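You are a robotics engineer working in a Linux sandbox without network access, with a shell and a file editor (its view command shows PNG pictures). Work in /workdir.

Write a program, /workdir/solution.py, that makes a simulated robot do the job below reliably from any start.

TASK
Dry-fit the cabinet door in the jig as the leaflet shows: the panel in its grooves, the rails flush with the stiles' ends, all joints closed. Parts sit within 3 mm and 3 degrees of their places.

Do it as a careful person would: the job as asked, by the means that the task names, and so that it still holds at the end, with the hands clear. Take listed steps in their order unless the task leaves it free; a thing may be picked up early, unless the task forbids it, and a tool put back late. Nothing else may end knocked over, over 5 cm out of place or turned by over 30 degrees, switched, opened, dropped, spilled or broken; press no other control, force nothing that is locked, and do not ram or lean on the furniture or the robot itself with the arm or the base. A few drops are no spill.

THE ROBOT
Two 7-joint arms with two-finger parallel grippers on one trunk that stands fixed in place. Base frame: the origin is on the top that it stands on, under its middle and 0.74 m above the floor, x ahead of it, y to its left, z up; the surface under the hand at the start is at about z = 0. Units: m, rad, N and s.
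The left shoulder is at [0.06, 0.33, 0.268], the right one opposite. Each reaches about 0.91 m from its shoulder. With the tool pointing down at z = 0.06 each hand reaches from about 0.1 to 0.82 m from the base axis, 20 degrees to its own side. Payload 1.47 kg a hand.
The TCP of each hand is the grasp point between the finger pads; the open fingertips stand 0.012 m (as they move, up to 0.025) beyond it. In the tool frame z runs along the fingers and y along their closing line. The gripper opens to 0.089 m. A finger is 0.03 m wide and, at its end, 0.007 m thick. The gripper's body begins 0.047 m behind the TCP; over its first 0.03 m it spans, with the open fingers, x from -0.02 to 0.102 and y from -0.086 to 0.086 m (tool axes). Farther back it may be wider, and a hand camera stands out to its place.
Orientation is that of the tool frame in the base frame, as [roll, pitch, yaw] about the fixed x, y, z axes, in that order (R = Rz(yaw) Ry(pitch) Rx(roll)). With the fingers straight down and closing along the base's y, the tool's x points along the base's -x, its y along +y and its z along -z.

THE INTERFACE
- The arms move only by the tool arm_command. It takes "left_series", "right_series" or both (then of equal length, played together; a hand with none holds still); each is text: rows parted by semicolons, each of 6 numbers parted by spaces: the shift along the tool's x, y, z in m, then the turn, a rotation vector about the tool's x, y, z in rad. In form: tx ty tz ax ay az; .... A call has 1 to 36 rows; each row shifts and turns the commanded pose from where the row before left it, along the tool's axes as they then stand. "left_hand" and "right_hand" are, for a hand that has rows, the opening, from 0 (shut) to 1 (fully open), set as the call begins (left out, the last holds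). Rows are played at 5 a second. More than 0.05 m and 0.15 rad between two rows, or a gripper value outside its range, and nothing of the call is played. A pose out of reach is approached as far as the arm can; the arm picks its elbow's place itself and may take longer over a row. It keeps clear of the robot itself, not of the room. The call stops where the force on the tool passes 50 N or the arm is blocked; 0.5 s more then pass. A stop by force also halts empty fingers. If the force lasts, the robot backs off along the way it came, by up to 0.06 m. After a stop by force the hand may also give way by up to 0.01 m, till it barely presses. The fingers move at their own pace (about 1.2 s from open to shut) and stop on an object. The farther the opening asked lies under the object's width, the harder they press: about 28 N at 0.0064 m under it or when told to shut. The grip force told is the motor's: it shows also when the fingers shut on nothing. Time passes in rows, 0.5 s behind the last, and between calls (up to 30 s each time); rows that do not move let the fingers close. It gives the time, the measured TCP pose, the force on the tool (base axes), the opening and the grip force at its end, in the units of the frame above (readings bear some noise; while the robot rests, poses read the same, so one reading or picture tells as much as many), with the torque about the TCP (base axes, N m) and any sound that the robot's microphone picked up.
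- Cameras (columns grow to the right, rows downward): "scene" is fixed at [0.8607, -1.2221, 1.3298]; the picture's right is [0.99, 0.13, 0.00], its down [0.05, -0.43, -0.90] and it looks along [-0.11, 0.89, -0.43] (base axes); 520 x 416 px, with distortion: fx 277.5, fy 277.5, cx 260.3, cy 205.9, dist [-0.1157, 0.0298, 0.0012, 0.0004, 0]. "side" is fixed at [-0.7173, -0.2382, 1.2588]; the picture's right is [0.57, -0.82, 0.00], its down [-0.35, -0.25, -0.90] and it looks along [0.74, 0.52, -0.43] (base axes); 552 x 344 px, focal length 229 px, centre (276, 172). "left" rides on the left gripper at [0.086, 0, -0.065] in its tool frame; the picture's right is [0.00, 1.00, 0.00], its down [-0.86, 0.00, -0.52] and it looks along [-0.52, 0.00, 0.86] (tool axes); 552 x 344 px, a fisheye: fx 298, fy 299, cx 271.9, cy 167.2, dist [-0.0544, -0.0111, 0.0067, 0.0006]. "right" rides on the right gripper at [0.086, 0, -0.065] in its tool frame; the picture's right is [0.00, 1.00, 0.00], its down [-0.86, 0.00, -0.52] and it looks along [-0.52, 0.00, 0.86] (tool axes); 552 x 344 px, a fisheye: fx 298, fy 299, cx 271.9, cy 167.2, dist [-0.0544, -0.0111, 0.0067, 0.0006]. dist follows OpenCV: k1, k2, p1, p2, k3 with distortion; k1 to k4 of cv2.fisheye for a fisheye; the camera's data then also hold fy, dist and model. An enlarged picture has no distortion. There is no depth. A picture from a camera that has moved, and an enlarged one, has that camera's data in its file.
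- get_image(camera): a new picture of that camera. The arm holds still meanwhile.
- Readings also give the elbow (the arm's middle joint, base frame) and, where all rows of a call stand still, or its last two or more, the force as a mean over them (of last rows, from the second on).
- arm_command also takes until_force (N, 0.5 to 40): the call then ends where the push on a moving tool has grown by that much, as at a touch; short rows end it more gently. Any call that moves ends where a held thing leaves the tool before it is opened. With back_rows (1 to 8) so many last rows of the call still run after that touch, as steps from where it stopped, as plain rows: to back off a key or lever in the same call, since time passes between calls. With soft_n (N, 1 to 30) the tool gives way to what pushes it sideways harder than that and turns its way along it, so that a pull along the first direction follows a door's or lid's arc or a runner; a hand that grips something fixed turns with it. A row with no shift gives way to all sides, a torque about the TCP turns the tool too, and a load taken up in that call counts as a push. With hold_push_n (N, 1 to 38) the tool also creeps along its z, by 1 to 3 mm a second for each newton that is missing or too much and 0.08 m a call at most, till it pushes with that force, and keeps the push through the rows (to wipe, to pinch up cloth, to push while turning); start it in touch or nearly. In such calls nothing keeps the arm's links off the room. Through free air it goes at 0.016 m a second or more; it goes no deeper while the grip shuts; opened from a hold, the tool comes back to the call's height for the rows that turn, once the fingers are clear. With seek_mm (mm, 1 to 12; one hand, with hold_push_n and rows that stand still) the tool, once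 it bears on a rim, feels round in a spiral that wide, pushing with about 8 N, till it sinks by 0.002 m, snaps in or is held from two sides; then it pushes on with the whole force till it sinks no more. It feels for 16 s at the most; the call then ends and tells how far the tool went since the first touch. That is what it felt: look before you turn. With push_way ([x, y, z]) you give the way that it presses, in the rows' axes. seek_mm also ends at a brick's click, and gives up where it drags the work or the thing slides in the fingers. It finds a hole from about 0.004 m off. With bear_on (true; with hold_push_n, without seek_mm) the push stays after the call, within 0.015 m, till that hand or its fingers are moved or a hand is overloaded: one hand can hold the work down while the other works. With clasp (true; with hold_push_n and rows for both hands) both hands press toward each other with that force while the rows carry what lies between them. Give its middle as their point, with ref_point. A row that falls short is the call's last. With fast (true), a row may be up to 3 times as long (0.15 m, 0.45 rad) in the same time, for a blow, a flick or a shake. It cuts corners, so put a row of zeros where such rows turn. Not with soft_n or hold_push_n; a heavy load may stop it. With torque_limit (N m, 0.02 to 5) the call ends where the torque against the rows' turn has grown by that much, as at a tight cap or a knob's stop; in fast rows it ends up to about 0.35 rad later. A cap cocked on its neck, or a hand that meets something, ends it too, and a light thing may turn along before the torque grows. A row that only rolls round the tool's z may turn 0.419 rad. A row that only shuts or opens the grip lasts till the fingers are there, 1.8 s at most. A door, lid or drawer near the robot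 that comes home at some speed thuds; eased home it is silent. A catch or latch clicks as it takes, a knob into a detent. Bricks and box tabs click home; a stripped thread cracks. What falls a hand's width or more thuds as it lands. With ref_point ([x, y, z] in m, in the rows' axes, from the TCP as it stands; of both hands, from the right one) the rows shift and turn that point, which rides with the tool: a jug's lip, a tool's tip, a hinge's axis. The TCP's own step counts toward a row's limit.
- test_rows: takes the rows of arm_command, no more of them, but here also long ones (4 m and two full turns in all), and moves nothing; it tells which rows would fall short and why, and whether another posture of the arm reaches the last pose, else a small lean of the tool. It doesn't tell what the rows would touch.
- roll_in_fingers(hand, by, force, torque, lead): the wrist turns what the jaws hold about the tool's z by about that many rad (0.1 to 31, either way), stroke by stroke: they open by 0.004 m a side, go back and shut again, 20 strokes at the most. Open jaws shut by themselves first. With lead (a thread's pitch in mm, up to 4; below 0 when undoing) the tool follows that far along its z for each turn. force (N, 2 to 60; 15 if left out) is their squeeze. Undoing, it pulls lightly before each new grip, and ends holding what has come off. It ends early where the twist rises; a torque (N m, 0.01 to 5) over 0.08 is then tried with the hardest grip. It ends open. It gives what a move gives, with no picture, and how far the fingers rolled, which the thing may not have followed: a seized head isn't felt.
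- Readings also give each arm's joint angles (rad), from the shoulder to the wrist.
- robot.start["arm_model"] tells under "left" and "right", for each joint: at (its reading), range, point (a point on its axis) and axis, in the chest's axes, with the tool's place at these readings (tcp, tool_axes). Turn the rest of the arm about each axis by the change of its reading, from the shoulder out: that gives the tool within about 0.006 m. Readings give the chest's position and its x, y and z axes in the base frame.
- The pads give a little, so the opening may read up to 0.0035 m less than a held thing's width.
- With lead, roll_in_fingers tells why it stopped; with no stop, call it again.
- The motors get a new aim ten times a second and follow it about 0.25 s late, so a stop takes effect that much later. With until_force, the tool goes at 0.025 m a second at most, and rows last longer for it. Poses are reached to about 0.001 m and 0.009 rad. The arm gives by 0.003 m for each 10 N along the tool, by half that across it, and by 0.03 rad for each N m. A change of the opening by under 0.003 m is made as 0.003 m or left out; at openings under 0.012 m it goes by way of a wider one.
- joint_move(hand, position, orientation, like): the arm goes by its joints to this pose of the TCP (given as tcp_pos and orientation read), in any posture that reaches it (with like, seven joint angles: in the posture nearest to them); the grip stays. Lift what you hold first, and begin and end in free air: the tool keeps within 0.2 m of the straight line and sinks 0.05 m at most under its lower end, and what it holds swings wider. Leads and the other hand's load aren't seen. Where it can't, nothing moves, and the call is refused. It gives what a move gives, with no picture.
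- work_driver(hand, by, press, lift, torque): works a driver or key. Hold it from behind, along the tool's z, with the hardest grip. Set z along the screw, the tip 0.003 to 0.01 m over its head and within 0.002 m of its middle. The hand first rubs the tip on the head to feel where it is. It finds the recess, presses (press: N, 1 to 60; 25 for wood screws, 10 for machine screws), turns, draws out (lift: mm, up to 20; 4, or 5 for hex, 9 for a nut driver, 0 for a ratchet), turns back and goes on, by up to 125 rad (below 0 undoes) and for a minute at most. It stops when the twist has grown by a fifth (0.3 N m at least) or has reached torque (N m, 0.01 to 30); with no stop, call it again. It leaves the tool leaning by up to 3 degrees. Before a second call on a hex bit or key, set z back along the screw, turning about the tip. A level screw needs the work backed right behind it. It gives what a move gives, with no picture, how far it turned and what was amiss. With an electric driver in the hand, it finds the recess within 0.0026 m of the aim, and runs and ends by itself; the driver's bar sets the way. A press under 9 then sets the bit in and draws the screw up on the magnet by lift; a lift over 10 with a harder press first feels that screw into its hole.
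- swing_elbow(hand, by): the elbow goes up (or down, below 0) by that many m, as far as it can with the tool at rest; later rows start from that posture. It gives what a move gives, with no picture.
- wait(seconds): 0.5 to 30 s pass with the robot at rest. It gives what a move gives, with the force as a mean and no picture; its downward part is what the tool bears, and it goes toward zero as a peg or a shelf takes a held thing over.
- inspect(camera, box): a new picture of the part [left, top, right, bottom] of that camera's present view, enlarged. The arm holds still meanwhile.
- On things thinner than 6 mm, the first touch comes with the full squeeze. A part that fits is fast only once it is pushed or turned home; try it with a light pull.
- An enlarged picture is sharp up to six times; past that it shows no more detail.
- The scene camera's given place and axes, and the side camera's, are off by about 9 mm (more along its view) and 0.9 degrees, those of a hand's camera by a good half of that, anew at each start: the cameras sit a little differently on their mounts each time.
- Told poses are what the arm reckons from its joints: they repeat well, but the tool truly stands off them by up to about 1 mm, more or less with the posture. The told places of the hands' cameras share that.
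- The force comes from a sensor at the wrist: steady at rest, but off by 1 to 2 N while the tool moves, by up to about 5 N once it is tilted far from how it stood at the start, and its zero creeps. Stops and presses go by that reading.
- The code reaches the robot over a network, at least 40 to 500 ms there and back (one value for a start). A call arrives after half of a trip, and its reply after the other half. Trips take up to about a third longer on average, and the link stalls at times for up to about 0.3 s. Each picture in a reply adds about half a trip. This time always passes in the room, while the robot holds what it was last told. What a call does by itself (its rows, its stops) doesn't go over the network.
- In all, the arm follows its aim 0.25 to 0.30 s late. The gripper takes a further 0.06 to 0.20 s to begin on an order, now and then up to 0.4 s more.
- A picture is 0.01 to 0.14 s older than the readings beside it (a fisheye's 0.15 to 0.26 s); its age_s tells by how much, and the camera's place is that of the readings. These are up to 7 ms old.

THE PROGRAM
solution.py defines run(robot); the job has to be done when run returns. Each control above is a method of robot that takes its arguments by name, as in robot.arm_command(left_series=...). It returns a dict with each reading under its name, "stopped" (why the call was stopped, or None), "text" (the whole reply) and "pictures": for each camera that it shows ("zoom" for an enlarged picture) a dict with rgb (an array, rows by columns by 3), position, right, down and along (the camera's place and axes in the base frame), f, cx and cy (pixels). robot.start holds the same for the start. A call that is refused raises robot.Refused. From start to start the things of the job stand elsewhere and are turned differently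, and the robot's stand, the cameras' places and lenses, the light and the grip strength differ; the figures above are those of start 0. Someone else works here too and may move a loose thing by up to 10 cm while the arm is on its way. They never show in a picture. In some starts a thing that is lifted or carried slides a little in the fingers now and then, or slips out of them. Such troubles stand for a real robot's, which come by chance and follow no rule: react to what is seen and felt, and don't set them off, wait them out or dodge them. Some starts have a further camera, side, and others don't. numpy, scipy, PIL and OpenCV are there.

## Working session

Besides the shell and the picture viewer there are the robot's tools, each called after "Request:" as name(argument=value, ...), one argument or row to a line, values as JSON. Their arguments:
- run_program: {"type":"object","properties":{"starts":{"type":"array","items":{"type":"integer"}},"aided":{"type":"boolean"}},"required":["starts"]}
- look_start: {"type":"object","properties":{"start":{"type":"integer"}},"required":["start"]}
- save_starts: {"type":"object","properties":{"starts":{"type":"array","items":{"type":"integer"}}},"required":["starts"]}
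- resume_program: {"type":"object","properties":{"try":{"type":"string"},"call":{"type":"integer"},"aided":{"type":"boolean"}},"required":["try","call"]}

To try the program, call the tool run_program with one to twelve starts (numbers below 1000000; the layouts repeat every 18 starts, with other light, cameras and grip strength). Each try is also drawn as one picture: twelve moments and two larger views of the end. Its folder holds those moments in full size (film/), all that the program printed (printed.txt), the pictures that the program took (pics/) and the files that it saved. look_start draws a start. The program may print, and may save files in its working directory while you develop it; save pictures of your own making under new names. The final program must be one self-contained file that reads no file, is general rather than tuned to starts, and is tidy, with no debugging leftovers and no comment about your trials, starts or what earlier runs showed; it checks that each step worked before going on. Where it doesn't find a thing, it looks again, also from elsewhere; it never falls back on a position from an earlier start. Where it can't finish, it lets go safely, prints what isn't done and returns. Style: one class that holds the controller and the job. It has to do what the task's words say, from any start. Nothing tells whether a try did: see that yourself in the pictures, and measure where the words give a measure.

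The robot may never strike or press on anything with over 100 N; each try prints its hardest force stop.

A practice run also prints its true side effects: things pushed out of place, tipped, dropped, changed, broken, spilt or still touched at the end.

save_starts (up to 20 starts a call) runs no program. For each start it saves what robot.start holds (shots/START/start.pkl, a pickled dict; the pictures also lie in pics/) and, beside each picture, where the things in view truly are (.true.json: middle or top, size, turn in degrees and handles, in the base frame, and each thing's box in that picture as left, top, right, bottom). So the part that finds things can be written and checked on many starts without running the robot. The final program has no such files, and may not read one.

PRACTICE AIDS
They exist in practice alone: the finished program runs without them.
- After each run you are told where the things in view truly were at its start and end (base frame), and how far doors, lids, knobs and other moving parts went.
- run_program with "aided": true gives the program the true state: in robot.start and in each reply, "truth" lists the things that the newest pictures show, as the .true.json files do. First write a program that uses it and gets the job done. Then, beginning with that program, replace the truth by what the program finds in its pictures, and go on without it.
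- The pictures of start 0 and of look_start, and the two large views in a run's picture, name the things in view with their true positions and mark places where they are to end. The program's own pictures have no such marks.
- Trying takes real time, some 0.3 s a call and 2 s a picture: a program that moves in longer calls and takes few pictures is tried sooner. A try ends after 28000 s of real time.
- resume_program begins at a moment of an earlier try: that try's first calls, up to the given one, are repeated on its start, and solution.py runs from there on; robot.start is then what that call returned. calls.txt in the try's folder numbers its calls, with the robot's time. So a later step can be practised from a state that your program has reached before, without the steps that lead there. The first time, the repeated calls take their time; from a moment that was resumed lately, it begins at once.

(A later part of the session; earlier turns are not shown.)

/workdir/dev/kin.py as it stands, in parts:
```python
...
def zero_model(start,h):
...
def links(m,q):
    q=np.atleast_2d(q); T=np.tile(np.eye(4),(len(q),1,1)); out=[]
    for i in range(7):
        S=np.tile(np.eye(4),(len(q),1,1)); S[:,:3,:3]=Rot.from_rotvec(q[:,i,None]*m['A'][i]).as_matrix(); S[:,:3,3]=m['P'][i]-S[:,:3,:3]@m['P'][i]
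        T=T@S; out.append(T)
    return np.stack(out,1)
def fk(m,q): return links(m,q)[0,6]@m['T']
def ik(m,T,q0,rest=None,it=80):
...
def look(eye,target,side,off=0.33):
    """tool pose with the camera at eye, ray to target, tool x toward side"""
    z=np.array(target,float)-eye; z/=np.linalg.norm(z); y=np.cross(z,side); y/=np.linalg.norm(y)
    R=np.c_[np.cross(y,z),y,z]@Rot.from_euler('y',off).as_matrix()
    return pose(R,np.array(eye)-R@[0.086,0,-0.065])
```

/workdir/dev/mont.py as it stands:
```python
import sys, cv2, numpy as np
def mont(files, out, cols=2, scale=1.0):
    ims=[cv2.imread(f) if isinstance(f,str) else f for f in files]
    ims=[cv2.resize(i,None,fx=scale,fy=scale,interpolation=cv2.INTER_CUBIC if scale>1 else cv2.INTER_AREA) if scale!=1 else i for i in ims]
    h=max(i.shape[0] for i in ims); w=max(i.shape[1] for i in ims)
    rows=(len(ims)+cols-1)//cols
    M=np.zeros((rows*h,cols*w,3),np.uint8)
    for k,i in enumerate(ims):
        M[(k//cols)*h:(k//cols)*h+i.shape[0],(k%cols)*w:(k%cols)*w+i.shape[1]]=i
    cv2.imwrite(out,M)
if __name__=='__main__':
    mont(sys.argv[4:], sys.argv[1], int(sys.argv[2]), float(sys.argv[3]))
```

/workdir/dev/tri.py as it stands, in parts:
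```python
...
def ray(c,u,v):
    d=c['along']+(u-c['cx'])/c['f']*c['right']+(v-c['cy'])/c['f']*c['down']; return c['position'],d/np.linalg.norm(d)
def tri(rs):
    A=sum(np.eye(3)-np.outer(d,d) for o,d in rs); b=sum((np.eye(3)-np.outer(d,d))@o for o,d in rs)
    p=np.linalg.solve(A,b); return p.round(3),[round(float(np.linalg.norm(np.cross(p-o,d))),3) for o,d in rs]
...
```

View /workdir/view/a.png

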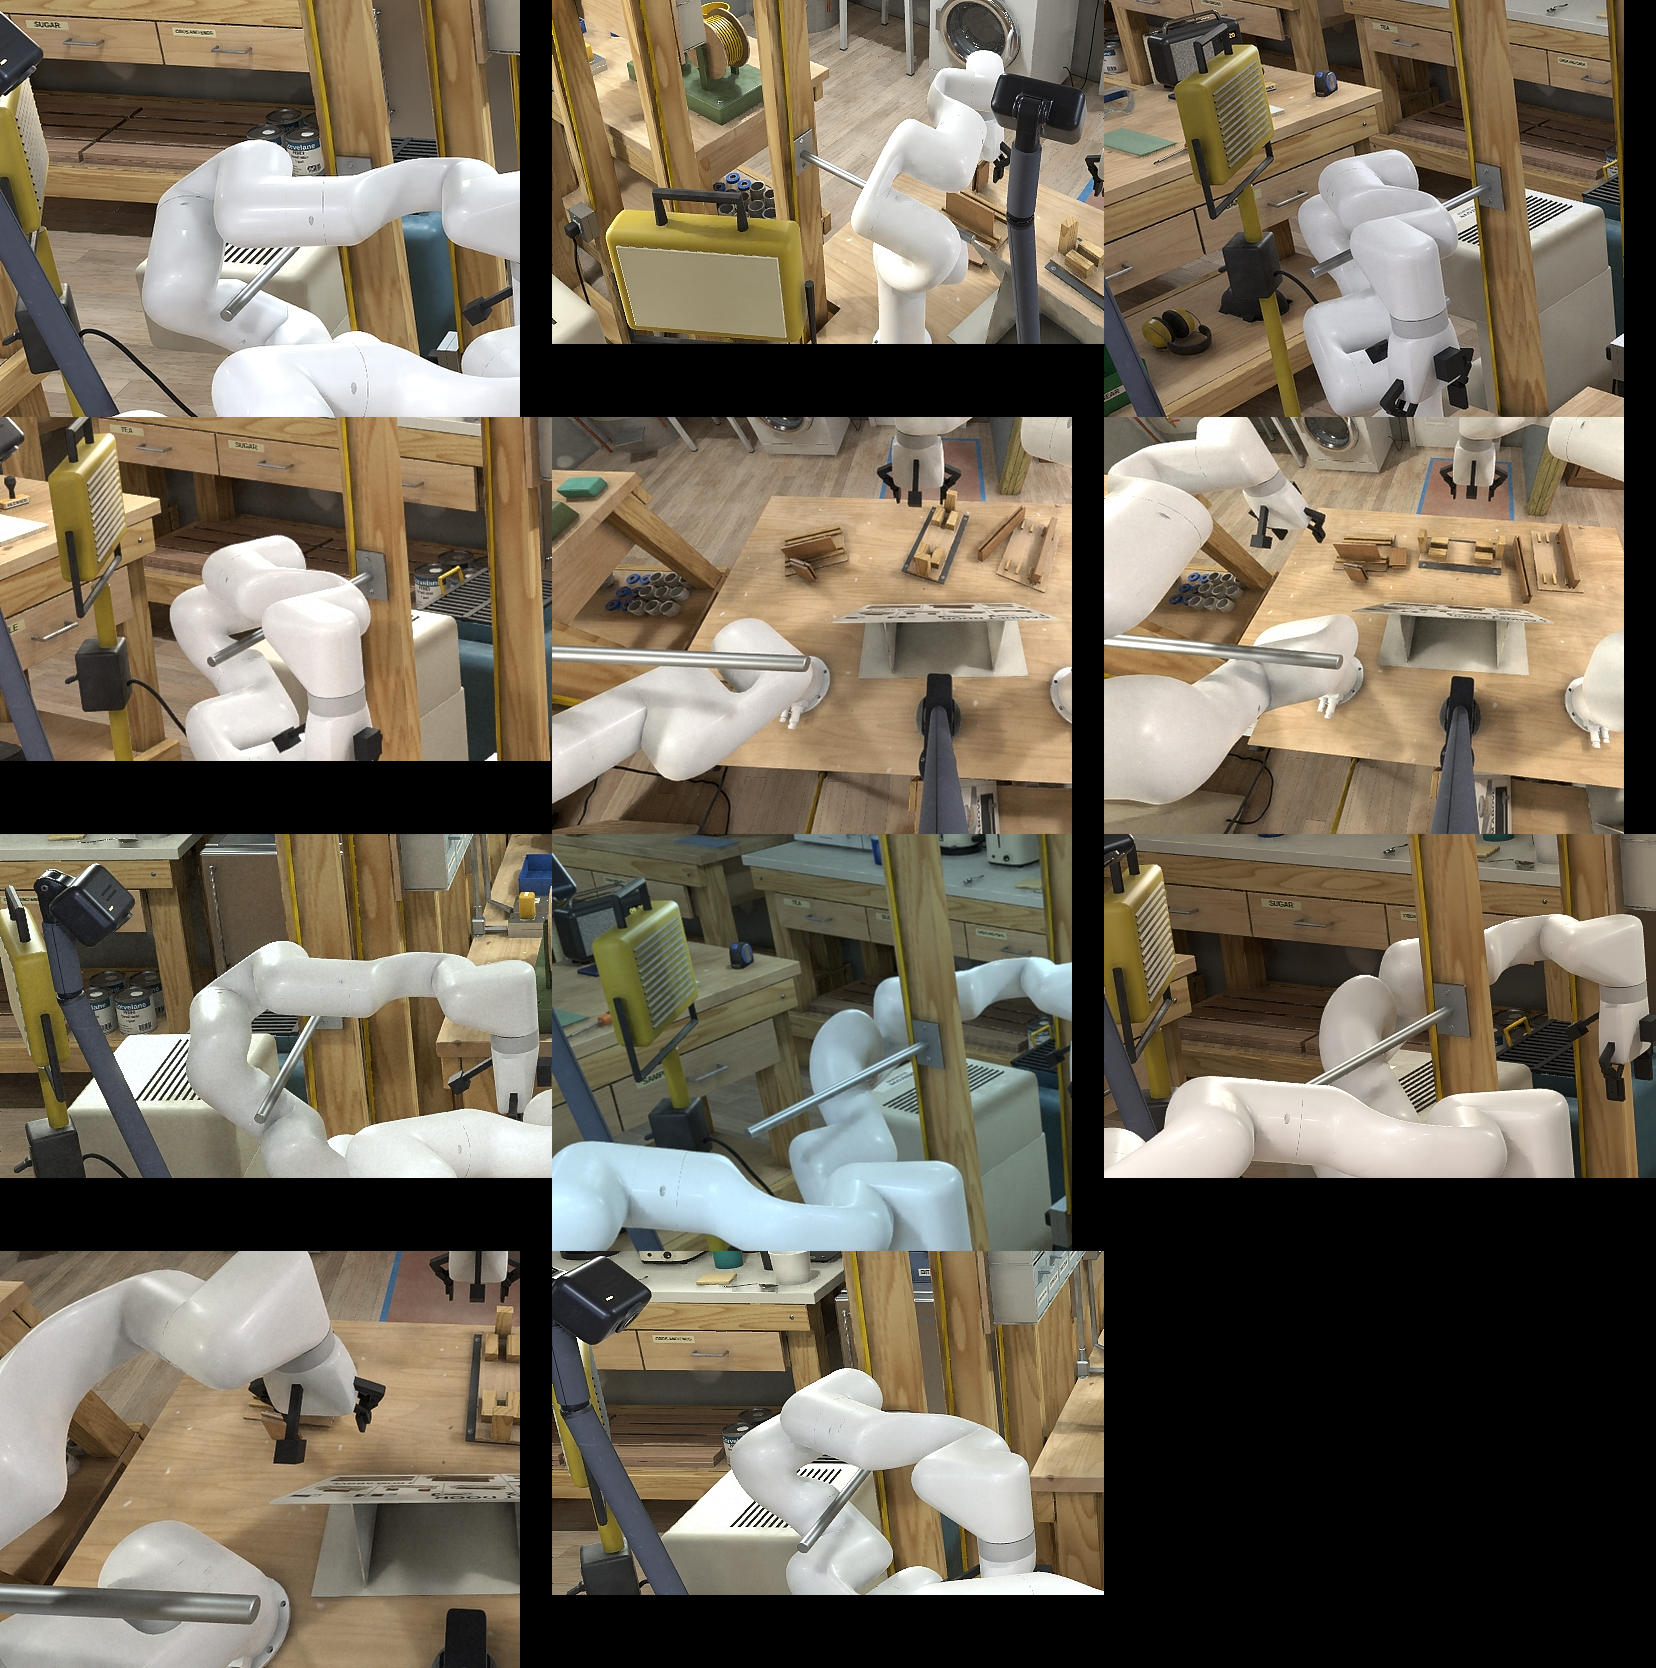

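```bash
cd /workdir
python3 dev/mont.py view/c.png 3 0.9 runs/008_start{0,6,13,14}/pics/0{09,10,11}_zoom.png
```

```text
[ WARN:0@0.006] global loadsave.cpp:275 findDecoder imread_('runs/008_start0/pics/009_zoom.png'): can't open/read file: check file path/integrity
[ WARN:0@0.014] global loadsave.cpp:275 findDecoder imread_('runs/008_start0/pics/011_zoom.png'): can't open/read file: check file path/integrity
[ WARN:0@0.014] global loadsave.cpp:275 findDecoder imread_('runs/008_start6/pics/009_zoom.png'): can't open/read file: check file path/integrity
[ WARN:0@0.014] global loadsave.cpp:275 findDecoder imread_('runs/008_start6/pics/010_zoom.png'): can't open/read file: check file path/integrity
[ WARN:0@0.022] global loadsave.cpp:275 findDecoder imread_('runs/008_start13/pics/009_zoom.png'): can't open/read file: check file path/integrity
[ WARN:0@0.022] global loadsave.cpp:275 findDecoder imread_('runs/008_start13/pics/010_zoom.png'): can't open/read file: check file path/integrity
[ WARN:0@0.029] global loadsave.cpp:275 findDecoder imread_('runs/008_start14/pics/009_zoom.png'): can't open/read file: check file path/integrity
[ WARN:0@0.029] global loadsave.cpp:275 findDecoder imread_('runs/008_start14/pics/010_zoom.png'): can't open/read file: check file path/integrity
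Traceback (most recent call last):
  File "/workdir/dev/mont.py", line 12, in <module>
    mont(sys.argv[4:], sys.argv[1], int(sys.argv[2]), float(sys.argv[3]))
    ~~~~^^^^^^^^^^^^^^^^^^^^^^^^^^^^^^^^^^^^^^^^^^^^^^^^^^^^^^^^^^^^^^^^^
  File "/workdir/dev/mont.py", line 4, in mont
    ims=[cv2.resize(i,None,fx=scale,fy=scale,interpolation=cv2.INTER_CUBIC if scale>1 else cv2.INTER_AREA) if scale!=1 else i for i in ims]
         ~~~~~~~~~~^^^^^^^^^^^^^^^^^^^^^^^^^^^^^^^^^^^^^^^^^^^^^^^^^^^^^^^^^^^^^^^^^^^^^^^^^^^^^^^^^^^^^^^
cv2.error: OpenCV(4.12.0) /io/opencv/modules/imgproc/src/resize.cpp:4208: error: (-215:Assertion failed) !ssize.empty() in function 'resize'
```

View /workdir/view/c.png

```text
The path /workdir/view/c.png does not exist. Please provide a valid path.
```

```bash
cd /workdir; ls runs/008_start0/pics | tr '\n' ' '; python3 - <<'EOF'
import sys,pickle; sys.path.insert(0,'dev')
from mont import mont
ims=[]
for s in (0,6,13,14):
    P=pickle.load(open(f'runs/008_start{s}/pics.pkl','rb'))
    ims+=[p['rgb'][:,:,::-1].copy() for p in P[8:11]]
mont(ims,'view/c.png',3,1.0)
EOF
```

```text
000_left.json 000_left.png 000_right.json 000_right.png 000_scene.json 000_scene.png 000_side.json 000_side.png 003_zoom.json 003_zoom.png 007_zoom.json 007_zoom.png 010_zoom.json 010_zoom.png 014_zoom.json 014_zoom.png 017_zoom.json 017_zoom.png 021_zoom.json 021_zoom.png 024_zoom.json 024_zoom.png 028_zoom.json 028_zoom.png 032_zoom.json 032_zoom.png 035_zoom.json 035_zoom.png 039_zoom.json 039_zoom.png 
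```

View /workdir/view/c.png

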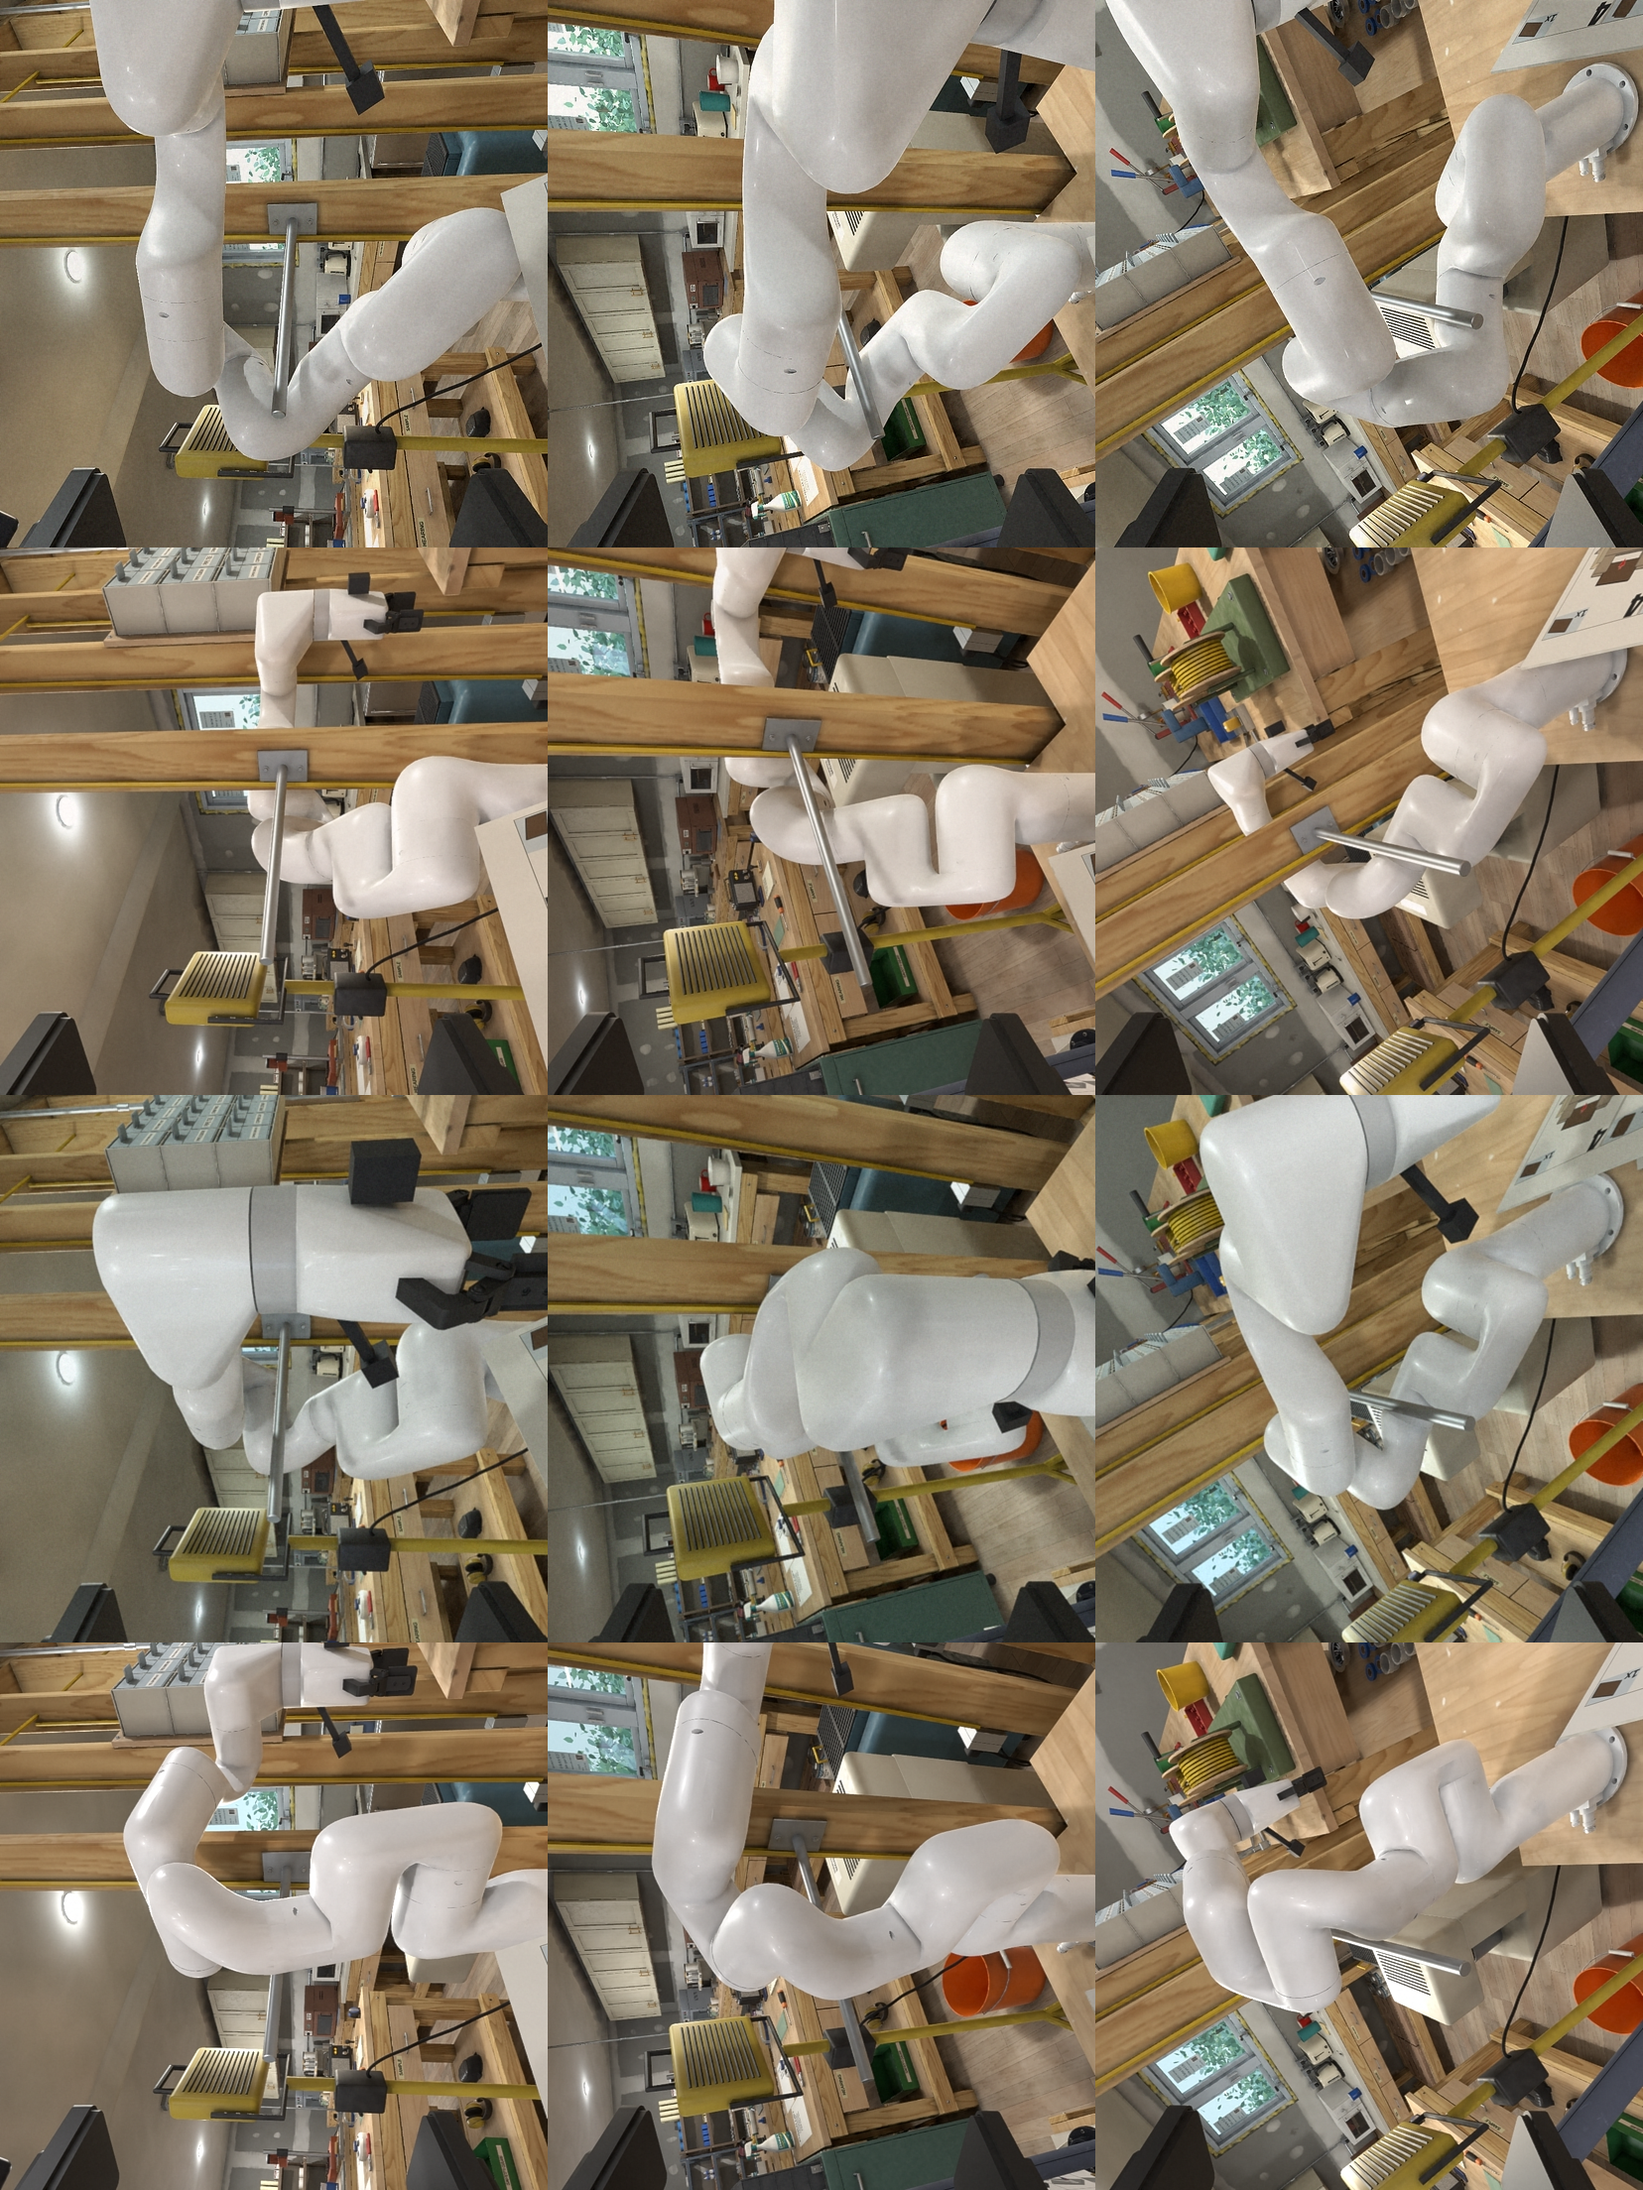

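```bash
cd /workdir; python3 - <<'EOF'
import sys,pickle; sys.path.insert(0,'dev')
from tri import *
P={s:pickle.load(open(f'runs/008_start{s}/pics.pkl','rb')) for s in (0,6,13,14)}
T={0:[(281,417),(331,441),(385,325)],6:[(270,417),(320,440),(374,323)],13:[(276,427),(327,451),(377,330)],14:[(272,421),(322,445),(374,328)]}
for s in T: print(s,'tip',tri([ray(P[s][8+i],*uv) for i,uv in enumerate(T[s])]))
print('base6',tri([ray(P[6][8+i],*uv) for i,uv in enumerate([(285,223),(246,193),(227,287)])]))
print('base14',tri([ray(P[14][8+i],*uv) for i,uv in enumerate([(289,229),(251,197)])]))
for n,L in dict(pl1=[(261,204),(220,172),(201,275)],pl2=[(310,205),(277,177),(230,257)],pl3=[(309,234),(273,205),(248,284)],pl4=[(259,234),(216,201),(217,303)],lampbox=[(364,450),(302,405),(427,441)],lampTL=[(186,410),(122,390),(253,527)],lampfrontBL=[(258,413),(206,384),(330,484)]).items(): print(n,tri([ray(P[6][8+i],*uv) for i,uv in enumerate(L)]))
for uv in [(522,178),(487,140),(474,226)]:
    o,d=ray(P[6][9],*uv); print('stud foot',(o-d*o[2]/d[2]).round(3))
EOF
cat dev/kin.py - > solution.py <<'EOF'
def run(robot):
    ml=zero_model(robot.start,'left'); m=zero_model(robot.start,'right')
    def jm(h,mm,q):
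        T=fk(mm,q)
        return robot.joint_move(hand=h,position=T[:3,3].tolist(),orientation=Rot.from_matrix(T[:3,:3]).as_euler('xyz').tolist(),like=list(map(float,q)))
    def walk(h,mm,q0,q1):
        n=int(np.ceil(np.abs(np.subtract(q1,q0)[:4]).max()/0.6)); r=None
        for q in np.linspace(q0,q1,n+1)[1:]:
            try: r=jm(h,mm,q)
            except robot.Refused as x: print('refused',q.round(2),str(x)[:150]); continue
            if r['stopped'] or np.abs(q-r[h+'_joint angles']).max()>0.3: print(r['stopped'],q.round(2),r[h+'_joint angles'])
        return r
    q=np.array(robot.start['right_joint angles'])
    q=walk('right',m,q,[0,0.2,0,1.4,0,1.4,-2])['right_joint angles']
    T=look([0.62,0.3,0.55],[0.1,-0.33,0.5],[1,-1,0]); ql,e=ik(ml,T,[0,0.3,0,1.3,1.3,1.6,0],1); print(ql,e)
    r=walk('left',ml,robot.start['left_joint angles'],[-1.9,-0.3,0.9,2.0,0.1,1.3,1.8])
    r=walk('left',ml,r['left_joint angles'],[-1.2,0.2,0.6,1.4,0.1,1.3,1.0])
    r=walk('left',ml,r['left_joint angles'],ql)
    rng=np.random.default_rng(0); pics=[]
    for k,j1 in enumerate(np.r_[np.linspace(0,-3,10),np.linspace(-2.8,3,20),np.linspace(2.8,0,10)]):
        lean=rng.uniform(0,1.0) if -2<j1<0.3 else (-rng.uniform(0,1.0) if 1.2<j1 else rng.uniform(-0.2,0.2))
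        j3=rng.uniform(-3,3); inward=np.cos(j1+j3-1.9)>0
        r=walk('right',m,q,[j1,lean,j3,rng.uniform(0.1,0.6 if inward else 1.7-abs(lean)),rng.uniform(-3,3),rng.uniform(-1,1.7),rng.uniform(-3,3)])
        r=robot.wait(seconds=0.5); q=r['right_joint angles']
        z=robot.inspect(camera='left',box=[132,0,412,208])['pictures']['zoom']; z['q']=q
        pics.append(z)
    pickle.dump(pics,open('pics.pkl','wb'))
EOF
```

```text
0 tip (array([-0.002,  0.147,  0.452]), [0.003, 0.001, 0.003])
6 tip (array([0.005, 0.148, 0.464]), [0.001, 0.003, 0.003])
13 tip (array([-0.002,  0.141,  0.459]), [0.002, 0.003, 0.002])
14 tip (array([-0.002,  0.147,  0.463]), [0.002, 0.002, 0.001])
base6 (array([0.007, 0.516, 0.465]), [0.002, 0.003, 0.004])
base14 (array([-0.003,  0.514,  0.458]), [0.0, 0.0])
pl1 (array([0.045, 0.508, 0.502]), [0.001, 0.01, 0.009])
pl2 (array([0.042, 0.51 , 0.431]), [0.005, 0.002, 0.005])
pl3 (array([-0.006,  0.508,  0.427]), [0.001, 0.002, 0.001])
pl4 (array([-0.002,  0.503,  0.504]), [0.004, 0.009, 0.011])
lampbox (array([-0.388,  0.326,  0.305]), [0.005, 0.004, 0.006])
lampTL (array([-0.322,  0.378,  0.669]), [0.01, 0.011, 0.013])
lampfrontBL (array([-0.343,  0.376,  0.515]), [0.016, 0.012, 0.023])
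stud foot [0.057 0.511 0.   ]
stud foot [0.041 0.623 0.   ]
stud foot [-0.056  0.519  0.   ]
```

Request:
run_program(
  starts=[14],
  aided=true,
)

```text
start 14: the program ran to its end; ended at 420 s after 242 calls; force stops 0; side effects: none; picture: runs/009_start14/film.png
truly, at the start (base frame, m): door jig middle [0.455, 0.03, 0.055], turned 117.0 degrees; grooved stile middle [0.518, -0.375, 0.033], turned 19.0 degrees; tenoned rail middle [0.373, 0.409, 0.047], turned -56.0 degrees; tenoned rail middle [0.475, 0.237, 0.015], turned 140.0 degrees; thin door panel middle [0.445, 0.36, 0.056], turned 90.0 degrees; grooved stile middle [0.524, -0.279, 0.038], turned 173.0 degrees; leaflet middle [0.186, -0.047, 0.133], turned 86.0 degrees
truly, at the end (base frame, m): door jig middle [0.455, 0.03, 0.055], turned 117.0 degrees; grooved stile middle [0.518, -0.375, 0.033], turned 19.0 degrees; tenoned rail middle [0.373, 0.409, 0.047], turned -56.0 degrees; tenoned rail middle [0.475, 0.237, 0.015], turned 140.0 degrees; thin door panel middle [0.445, 0.36, 0.056], turned 90.0 degrees; grooved stile middle [0.524, -0.279, 0.038], turned 173.0 degrees
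[-3.93139890e-01  4.09201641e-01 -2.18975323e-07  1.23179239e+00
  1.42950103e+00  2.31438983e+00 -1.72983548e-01] 9.165179433931857e-16
None [-0.13  0.63 -0.3   0.23 -0.67  1.2   0.29] [-0.124, 0.45, -0.157, 0.536, -0.878, 1.121, 0.414]
refused [-1.33  0.62 -0.7   1.08  2.89  0.85  0.9 ] it found no way there; nothing moved
None [-1.87  0.01  1.61  0.53 -0.34  0.39 -0.76] [-1.796, 0.075, 1.761, 0.524, -0.663, 0.426, -0.653]
None [-2.05  0.02  0.58  0.43  0.73  0.08 -0.16] [-2.4, 0.019, 0.941, 0.442, 0.731, 0.079, -0.173]
None [-2.15  0.03  0.06  0.39  1.27 -0.08  0.14] [-2.628, 0.031, 0.625, 0.387, 1.203, -0.094, 0.122]
None [-2.24  0.03 -0.46  0.34  1.81 -0.23  0.44] [-2.902, 0.031, 0.346, 0.339, 1.669, -0.258, 0.442]
None [-2.33  0.04 -0.97  0.3   2.34 -0.39  0.74] [-2.855, 0.035, -0.304, 0.279, 2.183, -0.41, 0.752]
None [-2.81 -0.01  0.27  0.51  1.24  0.03 -0.09] [-2.412, 0.0, -0.122, 0.497, 1.218, 0.026, -0.073]
None [-3.   -0.07 -2.1   0.33  1.78 -0.38 -2.69] [-3.081, -0.103, -1.731, 0.305, 1.522, -0.426, -2.717]
None [-0.83  0.48  2.69  0.4   1.09  0.25  0.49] [-0.949, 0.436, 2.41, 0.379, 1.524, 0.337, 0.443]
None [ 0.72  0.15 -0.7   0.27 -0.85  0.89  0.54] [0.864, 0.164, -1.072, 0.281, -0.599, 0.857, 0.511]
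None [ 1.04  0.15 -0.27  0.32  0.06  1.24 -0.69] [0.737, 0.138, 0.291, 0.339, -0.213, 1.237, -0.646]
None [ 1.17  0.18 -0.78  0.38  0.56  1.29 -2.13] [0.658, 0.131, 0.178, 0.429, 0.084, 1.237, -2.044]
```

```bash
cd /workdir
cat > dev/sil.py <<'EOF'
import sys; sys.path.insert(0,'dev')
from kin import *
from mont import mont
P=pickle.load(open('runs/009_start14/pics.pkl','rb'))
I=np.array([p['rgb'] for p in P]).astype(np.float32)
def proj(c,X):
    d=X-c['position']; z=d@c['along']; return np.stack([c['cx']+c['f']*(d@c['right'])/z,c['cy']+c['f']*(d@c['down'])/z],-1),z
if __name__=='__main__':
    mont([p['rgb'][:,:,::-1].copy() for p in P[::7]],'view/c.png',3,1)
EOF
python3 dev/sil.py
```

```text
(no output)
```

View /workdir/view/c.png

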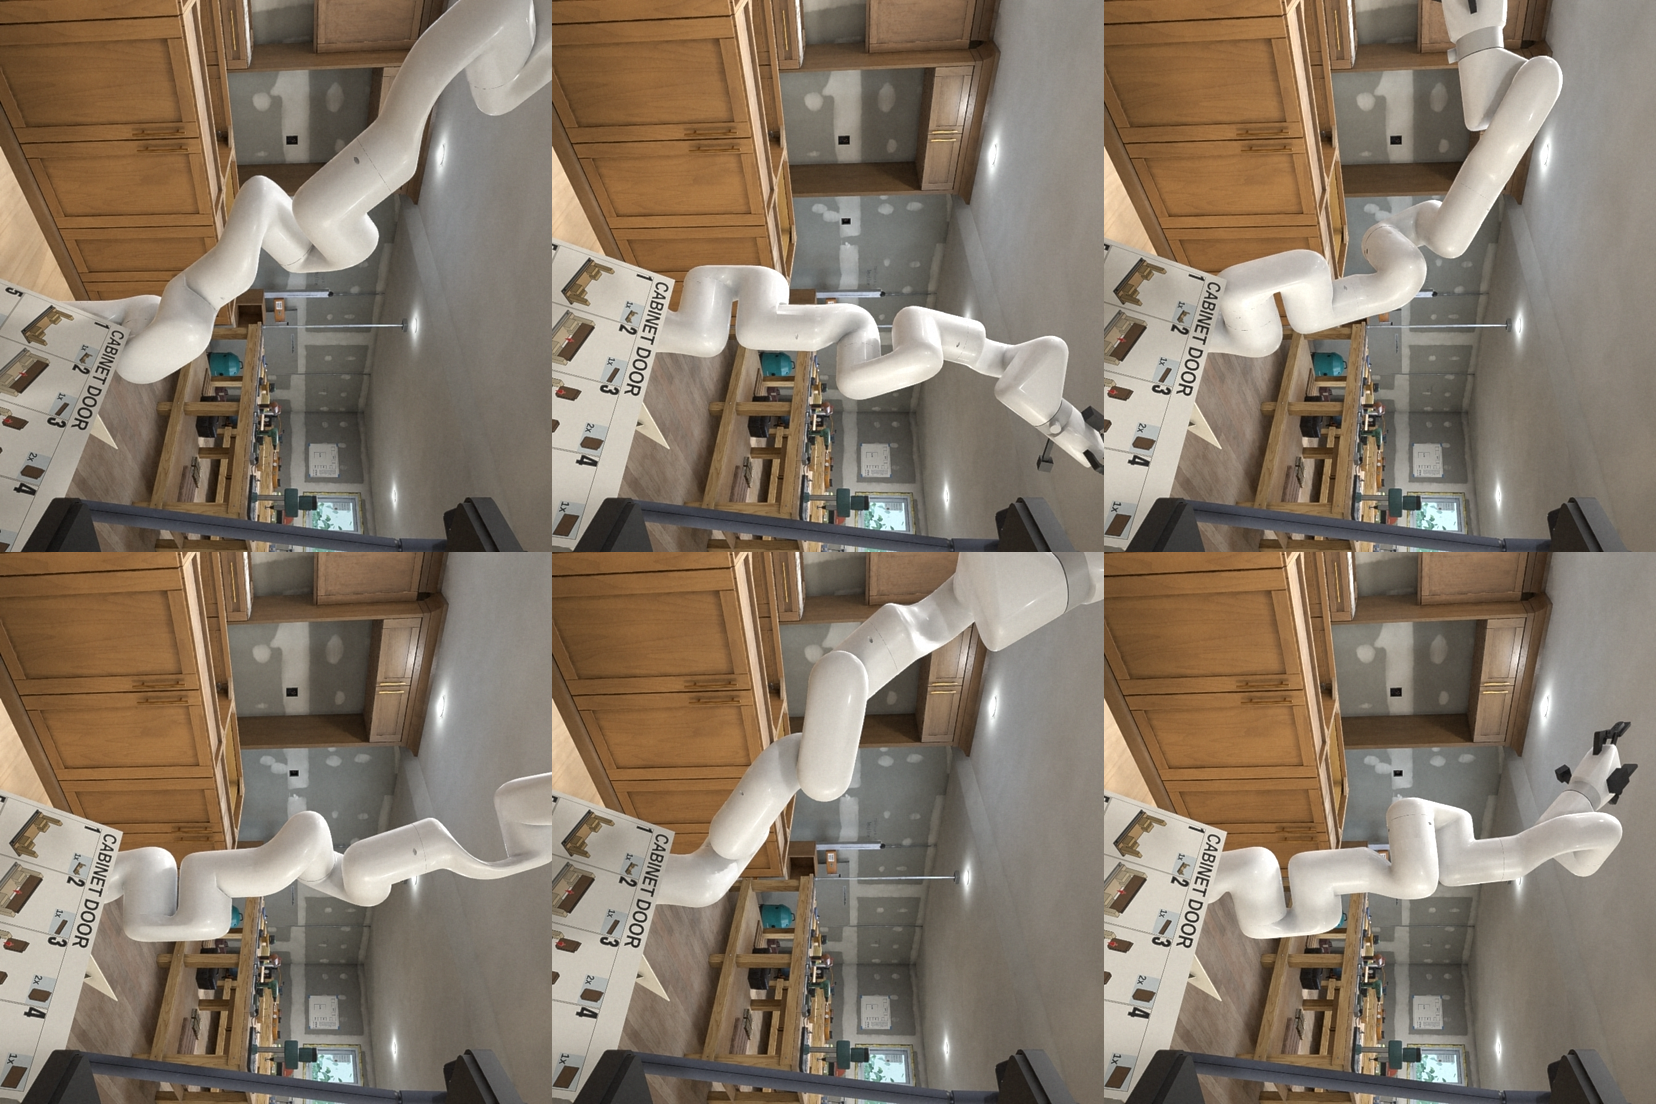

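```bash
cd /workdir; cat > dev/fitarm.py <<'EOF'
import sys; sys.path.insert(0,'dev')
from sil import *
from scipy.optimize import least_squares
np.set_printoptions(precision=3,suppress=True,linewidth=150)
st=pickle.load(open('shots/14/start.pkl','rb')); m=zero_model(st,'right')
g=np.array([np.median(i[20:150,60:150].reshape(-1,3),0) for i in I]); I=I/g[:,None,None,:]*g.mean(0)
I=np.array([cv2.GaussianBlur(i,(0,0),0.8) for i in I])
order=np.argsort(I[...,2],0); bg=np.take_along_axis(I,order[5][None,:,:,None],0)[0]
masks=[];pts=[]
for i in I:
    d=np.abs(i-bg).max(2)>22
    d=cv2.morphologyEx(d.astype(np.uint8),cv2.MORPH_OPEN,np.ones((5,5))); d=cv2.morphologyEx(d,cv2.MORPH_CLOSE,np.ones((5,5)))
    c=max(cv2.findContours(d,cv2.RETR_EXTERNAL,cv2.CHAIN_APPROX_NONE)[0],key=len)[::6,0].astype(float)
    c=c[(c.min(1)>3)&(c.max(1)<548)&(c[:,0]>128)&~((c[:,0]<185)&(c[:,1]>300)&(c[:,1]<352))]
    pts.append(c); masks.append(d)
N=np.array([[0,0,-.01,.268,.045],[1,0,.095,.268,.043],[1,0,.095,.37,.04],[1,0,0,.37,.045],[2,0,0,.46,.043],[2,.0525,.025,.561,.04],[3,.0525,-.09,.561,.037],[3,-.025,-.085,.64,.035],[3,-.025,0,.64,.04],[4,-.025,0,.75,.038],[4,-.025,.06,.83,.025],[4,-.025,.06,.904,.033],[5,-.025,-.02,.904,.035],[5,-.1,0,.88,.037],[6,-.101,0,1.0,.04],[6,-.101,0,1.08,.04]])
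L=np.array([links(m,p['q'])[0] for p in P]); idx=N[:,0].astype(int)
def cam(x):
    c=dict(P[0]); R=Rot.from_rotvec(x[:3]).as_matrix()
    for k in ('right','down','along'): c[k]=R@c[k]
    return c
def nodes(c,Lk,n,y0=-.33):
    X=np.einsum('nij,nj->ni',Lk[idx][:,:3,:3],n[:,:3]+[.06,y0,0])+Lk[idx][:,:3,3]
    t=np.linspace(0,1,8)[None,:,None]
    X=(X[:-1,None]*(1-t)+X[1:,None]*t).reshape(-1,3); r=(n[:-1,None,3:]*(1-t)+n[1:,None,3:]*t).ravel()
    return X,r
def rays(c,uv):
    d=c['along']+(uv[:,:1]-c['cx'])/c['f']*c['right']+(uv[:,1:]-c['cy'])/c['f']*c['down']; return d/np.linalg.norm(d,axis=1)[:,None]
def sd(c,d,X,r):
    V=X-c['position']; return (np.sqrt(np.maximum((V**2).sum(1)-(d@V.T)**2,0))-r).min(1)
def res(x,x0):
    c=cam(x); n=x[3:].reshape(-1,4)
    return np.concatenate([sd(c,rays(c,p),*nodes(c,Lk,n)) for p,Lk in zip(pts,L)]+[0.1*(x-x0)])
best=None
for a in (1,-1):
  for b in (1,-1):
    for e in (1,-1):
        n=N[:,1:].copy(); n[:4,1]*=a; n[4:9,1]*=b; n[9:,1]*=e; x=np.r_[0,0,0,n.ravel()]
        s=np.minimum(np.abs(res(x,x)),.03).mean()
        if best is None or s<best[0]: best=(s,x)
x=least_squares(res,best[1],args=(best[1],),loss='cauchy',f_scale=.005,max_nfev=30).x
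n=x[3:].reshape(-1,4); print(x[:3]); print(np.c_[idx,n]); print(np.percentile(res(x,x),[10,25,50,75,90]))
np.save('dev/arm_nodes.npy',np.c_[idx,n])
def over(c,Lk,n,y0):
    uv=np.stack(np.meshgrid(np.arange(552.),np.arange(552.)),-1).reshape(-1,2)
    M=(sd(c,rays(c,uv),*nodes(c,Lk,n,y0))<0).reshape(552,552).astype(np.uint8)
    im=c['rgb'][:,:,::-1].copy(); cv2.drawContours(im,cv2.findContours(M,cv2.RETR_LIST,1)[0],-1,(0,0,255),1); return im
ims=[]
for k in (7,21,35):
    c=cam(x); c['rgb']=P[k]['rgb']; ims.append(over(c,L[k],n,-.33))
ml=zero_model(st,'left')
for s,k in ((0,10),(6,9),(14,8)):
    c=pickle.load(open(f'runs/008_start{s}/pics.pkl','rb'))[k]; ims.append(over(c,links(ml,c['ql'])[0],n,.33))
mont(ims,'view/c.png',3,1)
c=cam(x)
for uv in [(100,500),(100,520),(400,538),(250,520),(250,540)]:
    d=rays(c,np.array([uv],float))[0]; print('mast',uv,c['position']-d*c['position'][1]/d[1])
EOF
time python3 dev/fitarm.py
```

```text
[-0.003  0.001  0.001]
[[ 0.     0.    -0.006  0.268  0.054]
 [ 1.     0.001  0.075  0.271  0.05 ]
 [ 1.     0.     0.073  0.375  0.05 ]
 [ 1.     0.     0.001  0.374  0.045]
 [ 2.    -0.001  0.003  0.498  0.041]
 [ 2.     0.043  0.037  0.567  0.035]
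 [ 3.     0.054 -0.073  0.559  0.04 ]
 [ 3.    -0.026 -0.072  0.646  0.039]
 [ 3.    -0.024  0.     0.642  0.043]
 [ 4.    -0.026  0.001  0.745  0.042]
 [ 4.     0.008 -0.079  0.834  0.004]
 [ 4.    -0.025 -0.053  0.902  0.037]
 [ 5.    -0.022  0.025  0.902  0.037]
 [ 5.    -0.102 -0.001  0.893  0.037]
 [ 6.    -0.104  0.006  1.032  0.033]
 [ 6.    -0.104  0.001  1.061  0.057]]
[-0.013 -0.003 -0.     0.002  0.005]
mast (100, 500) [0.012 0.    0.248]
mast (100, 520) [-0.06   0.     0.222]
mast (400, 538) [-0.11  0.    0.71]
mast (250, 520) [-0.05   0.     0.468]
mast (250, 540) [-0.131  0.     0.46 ]
real	0m15.843s
user	0m19.287s
sys	0m1.644s
```

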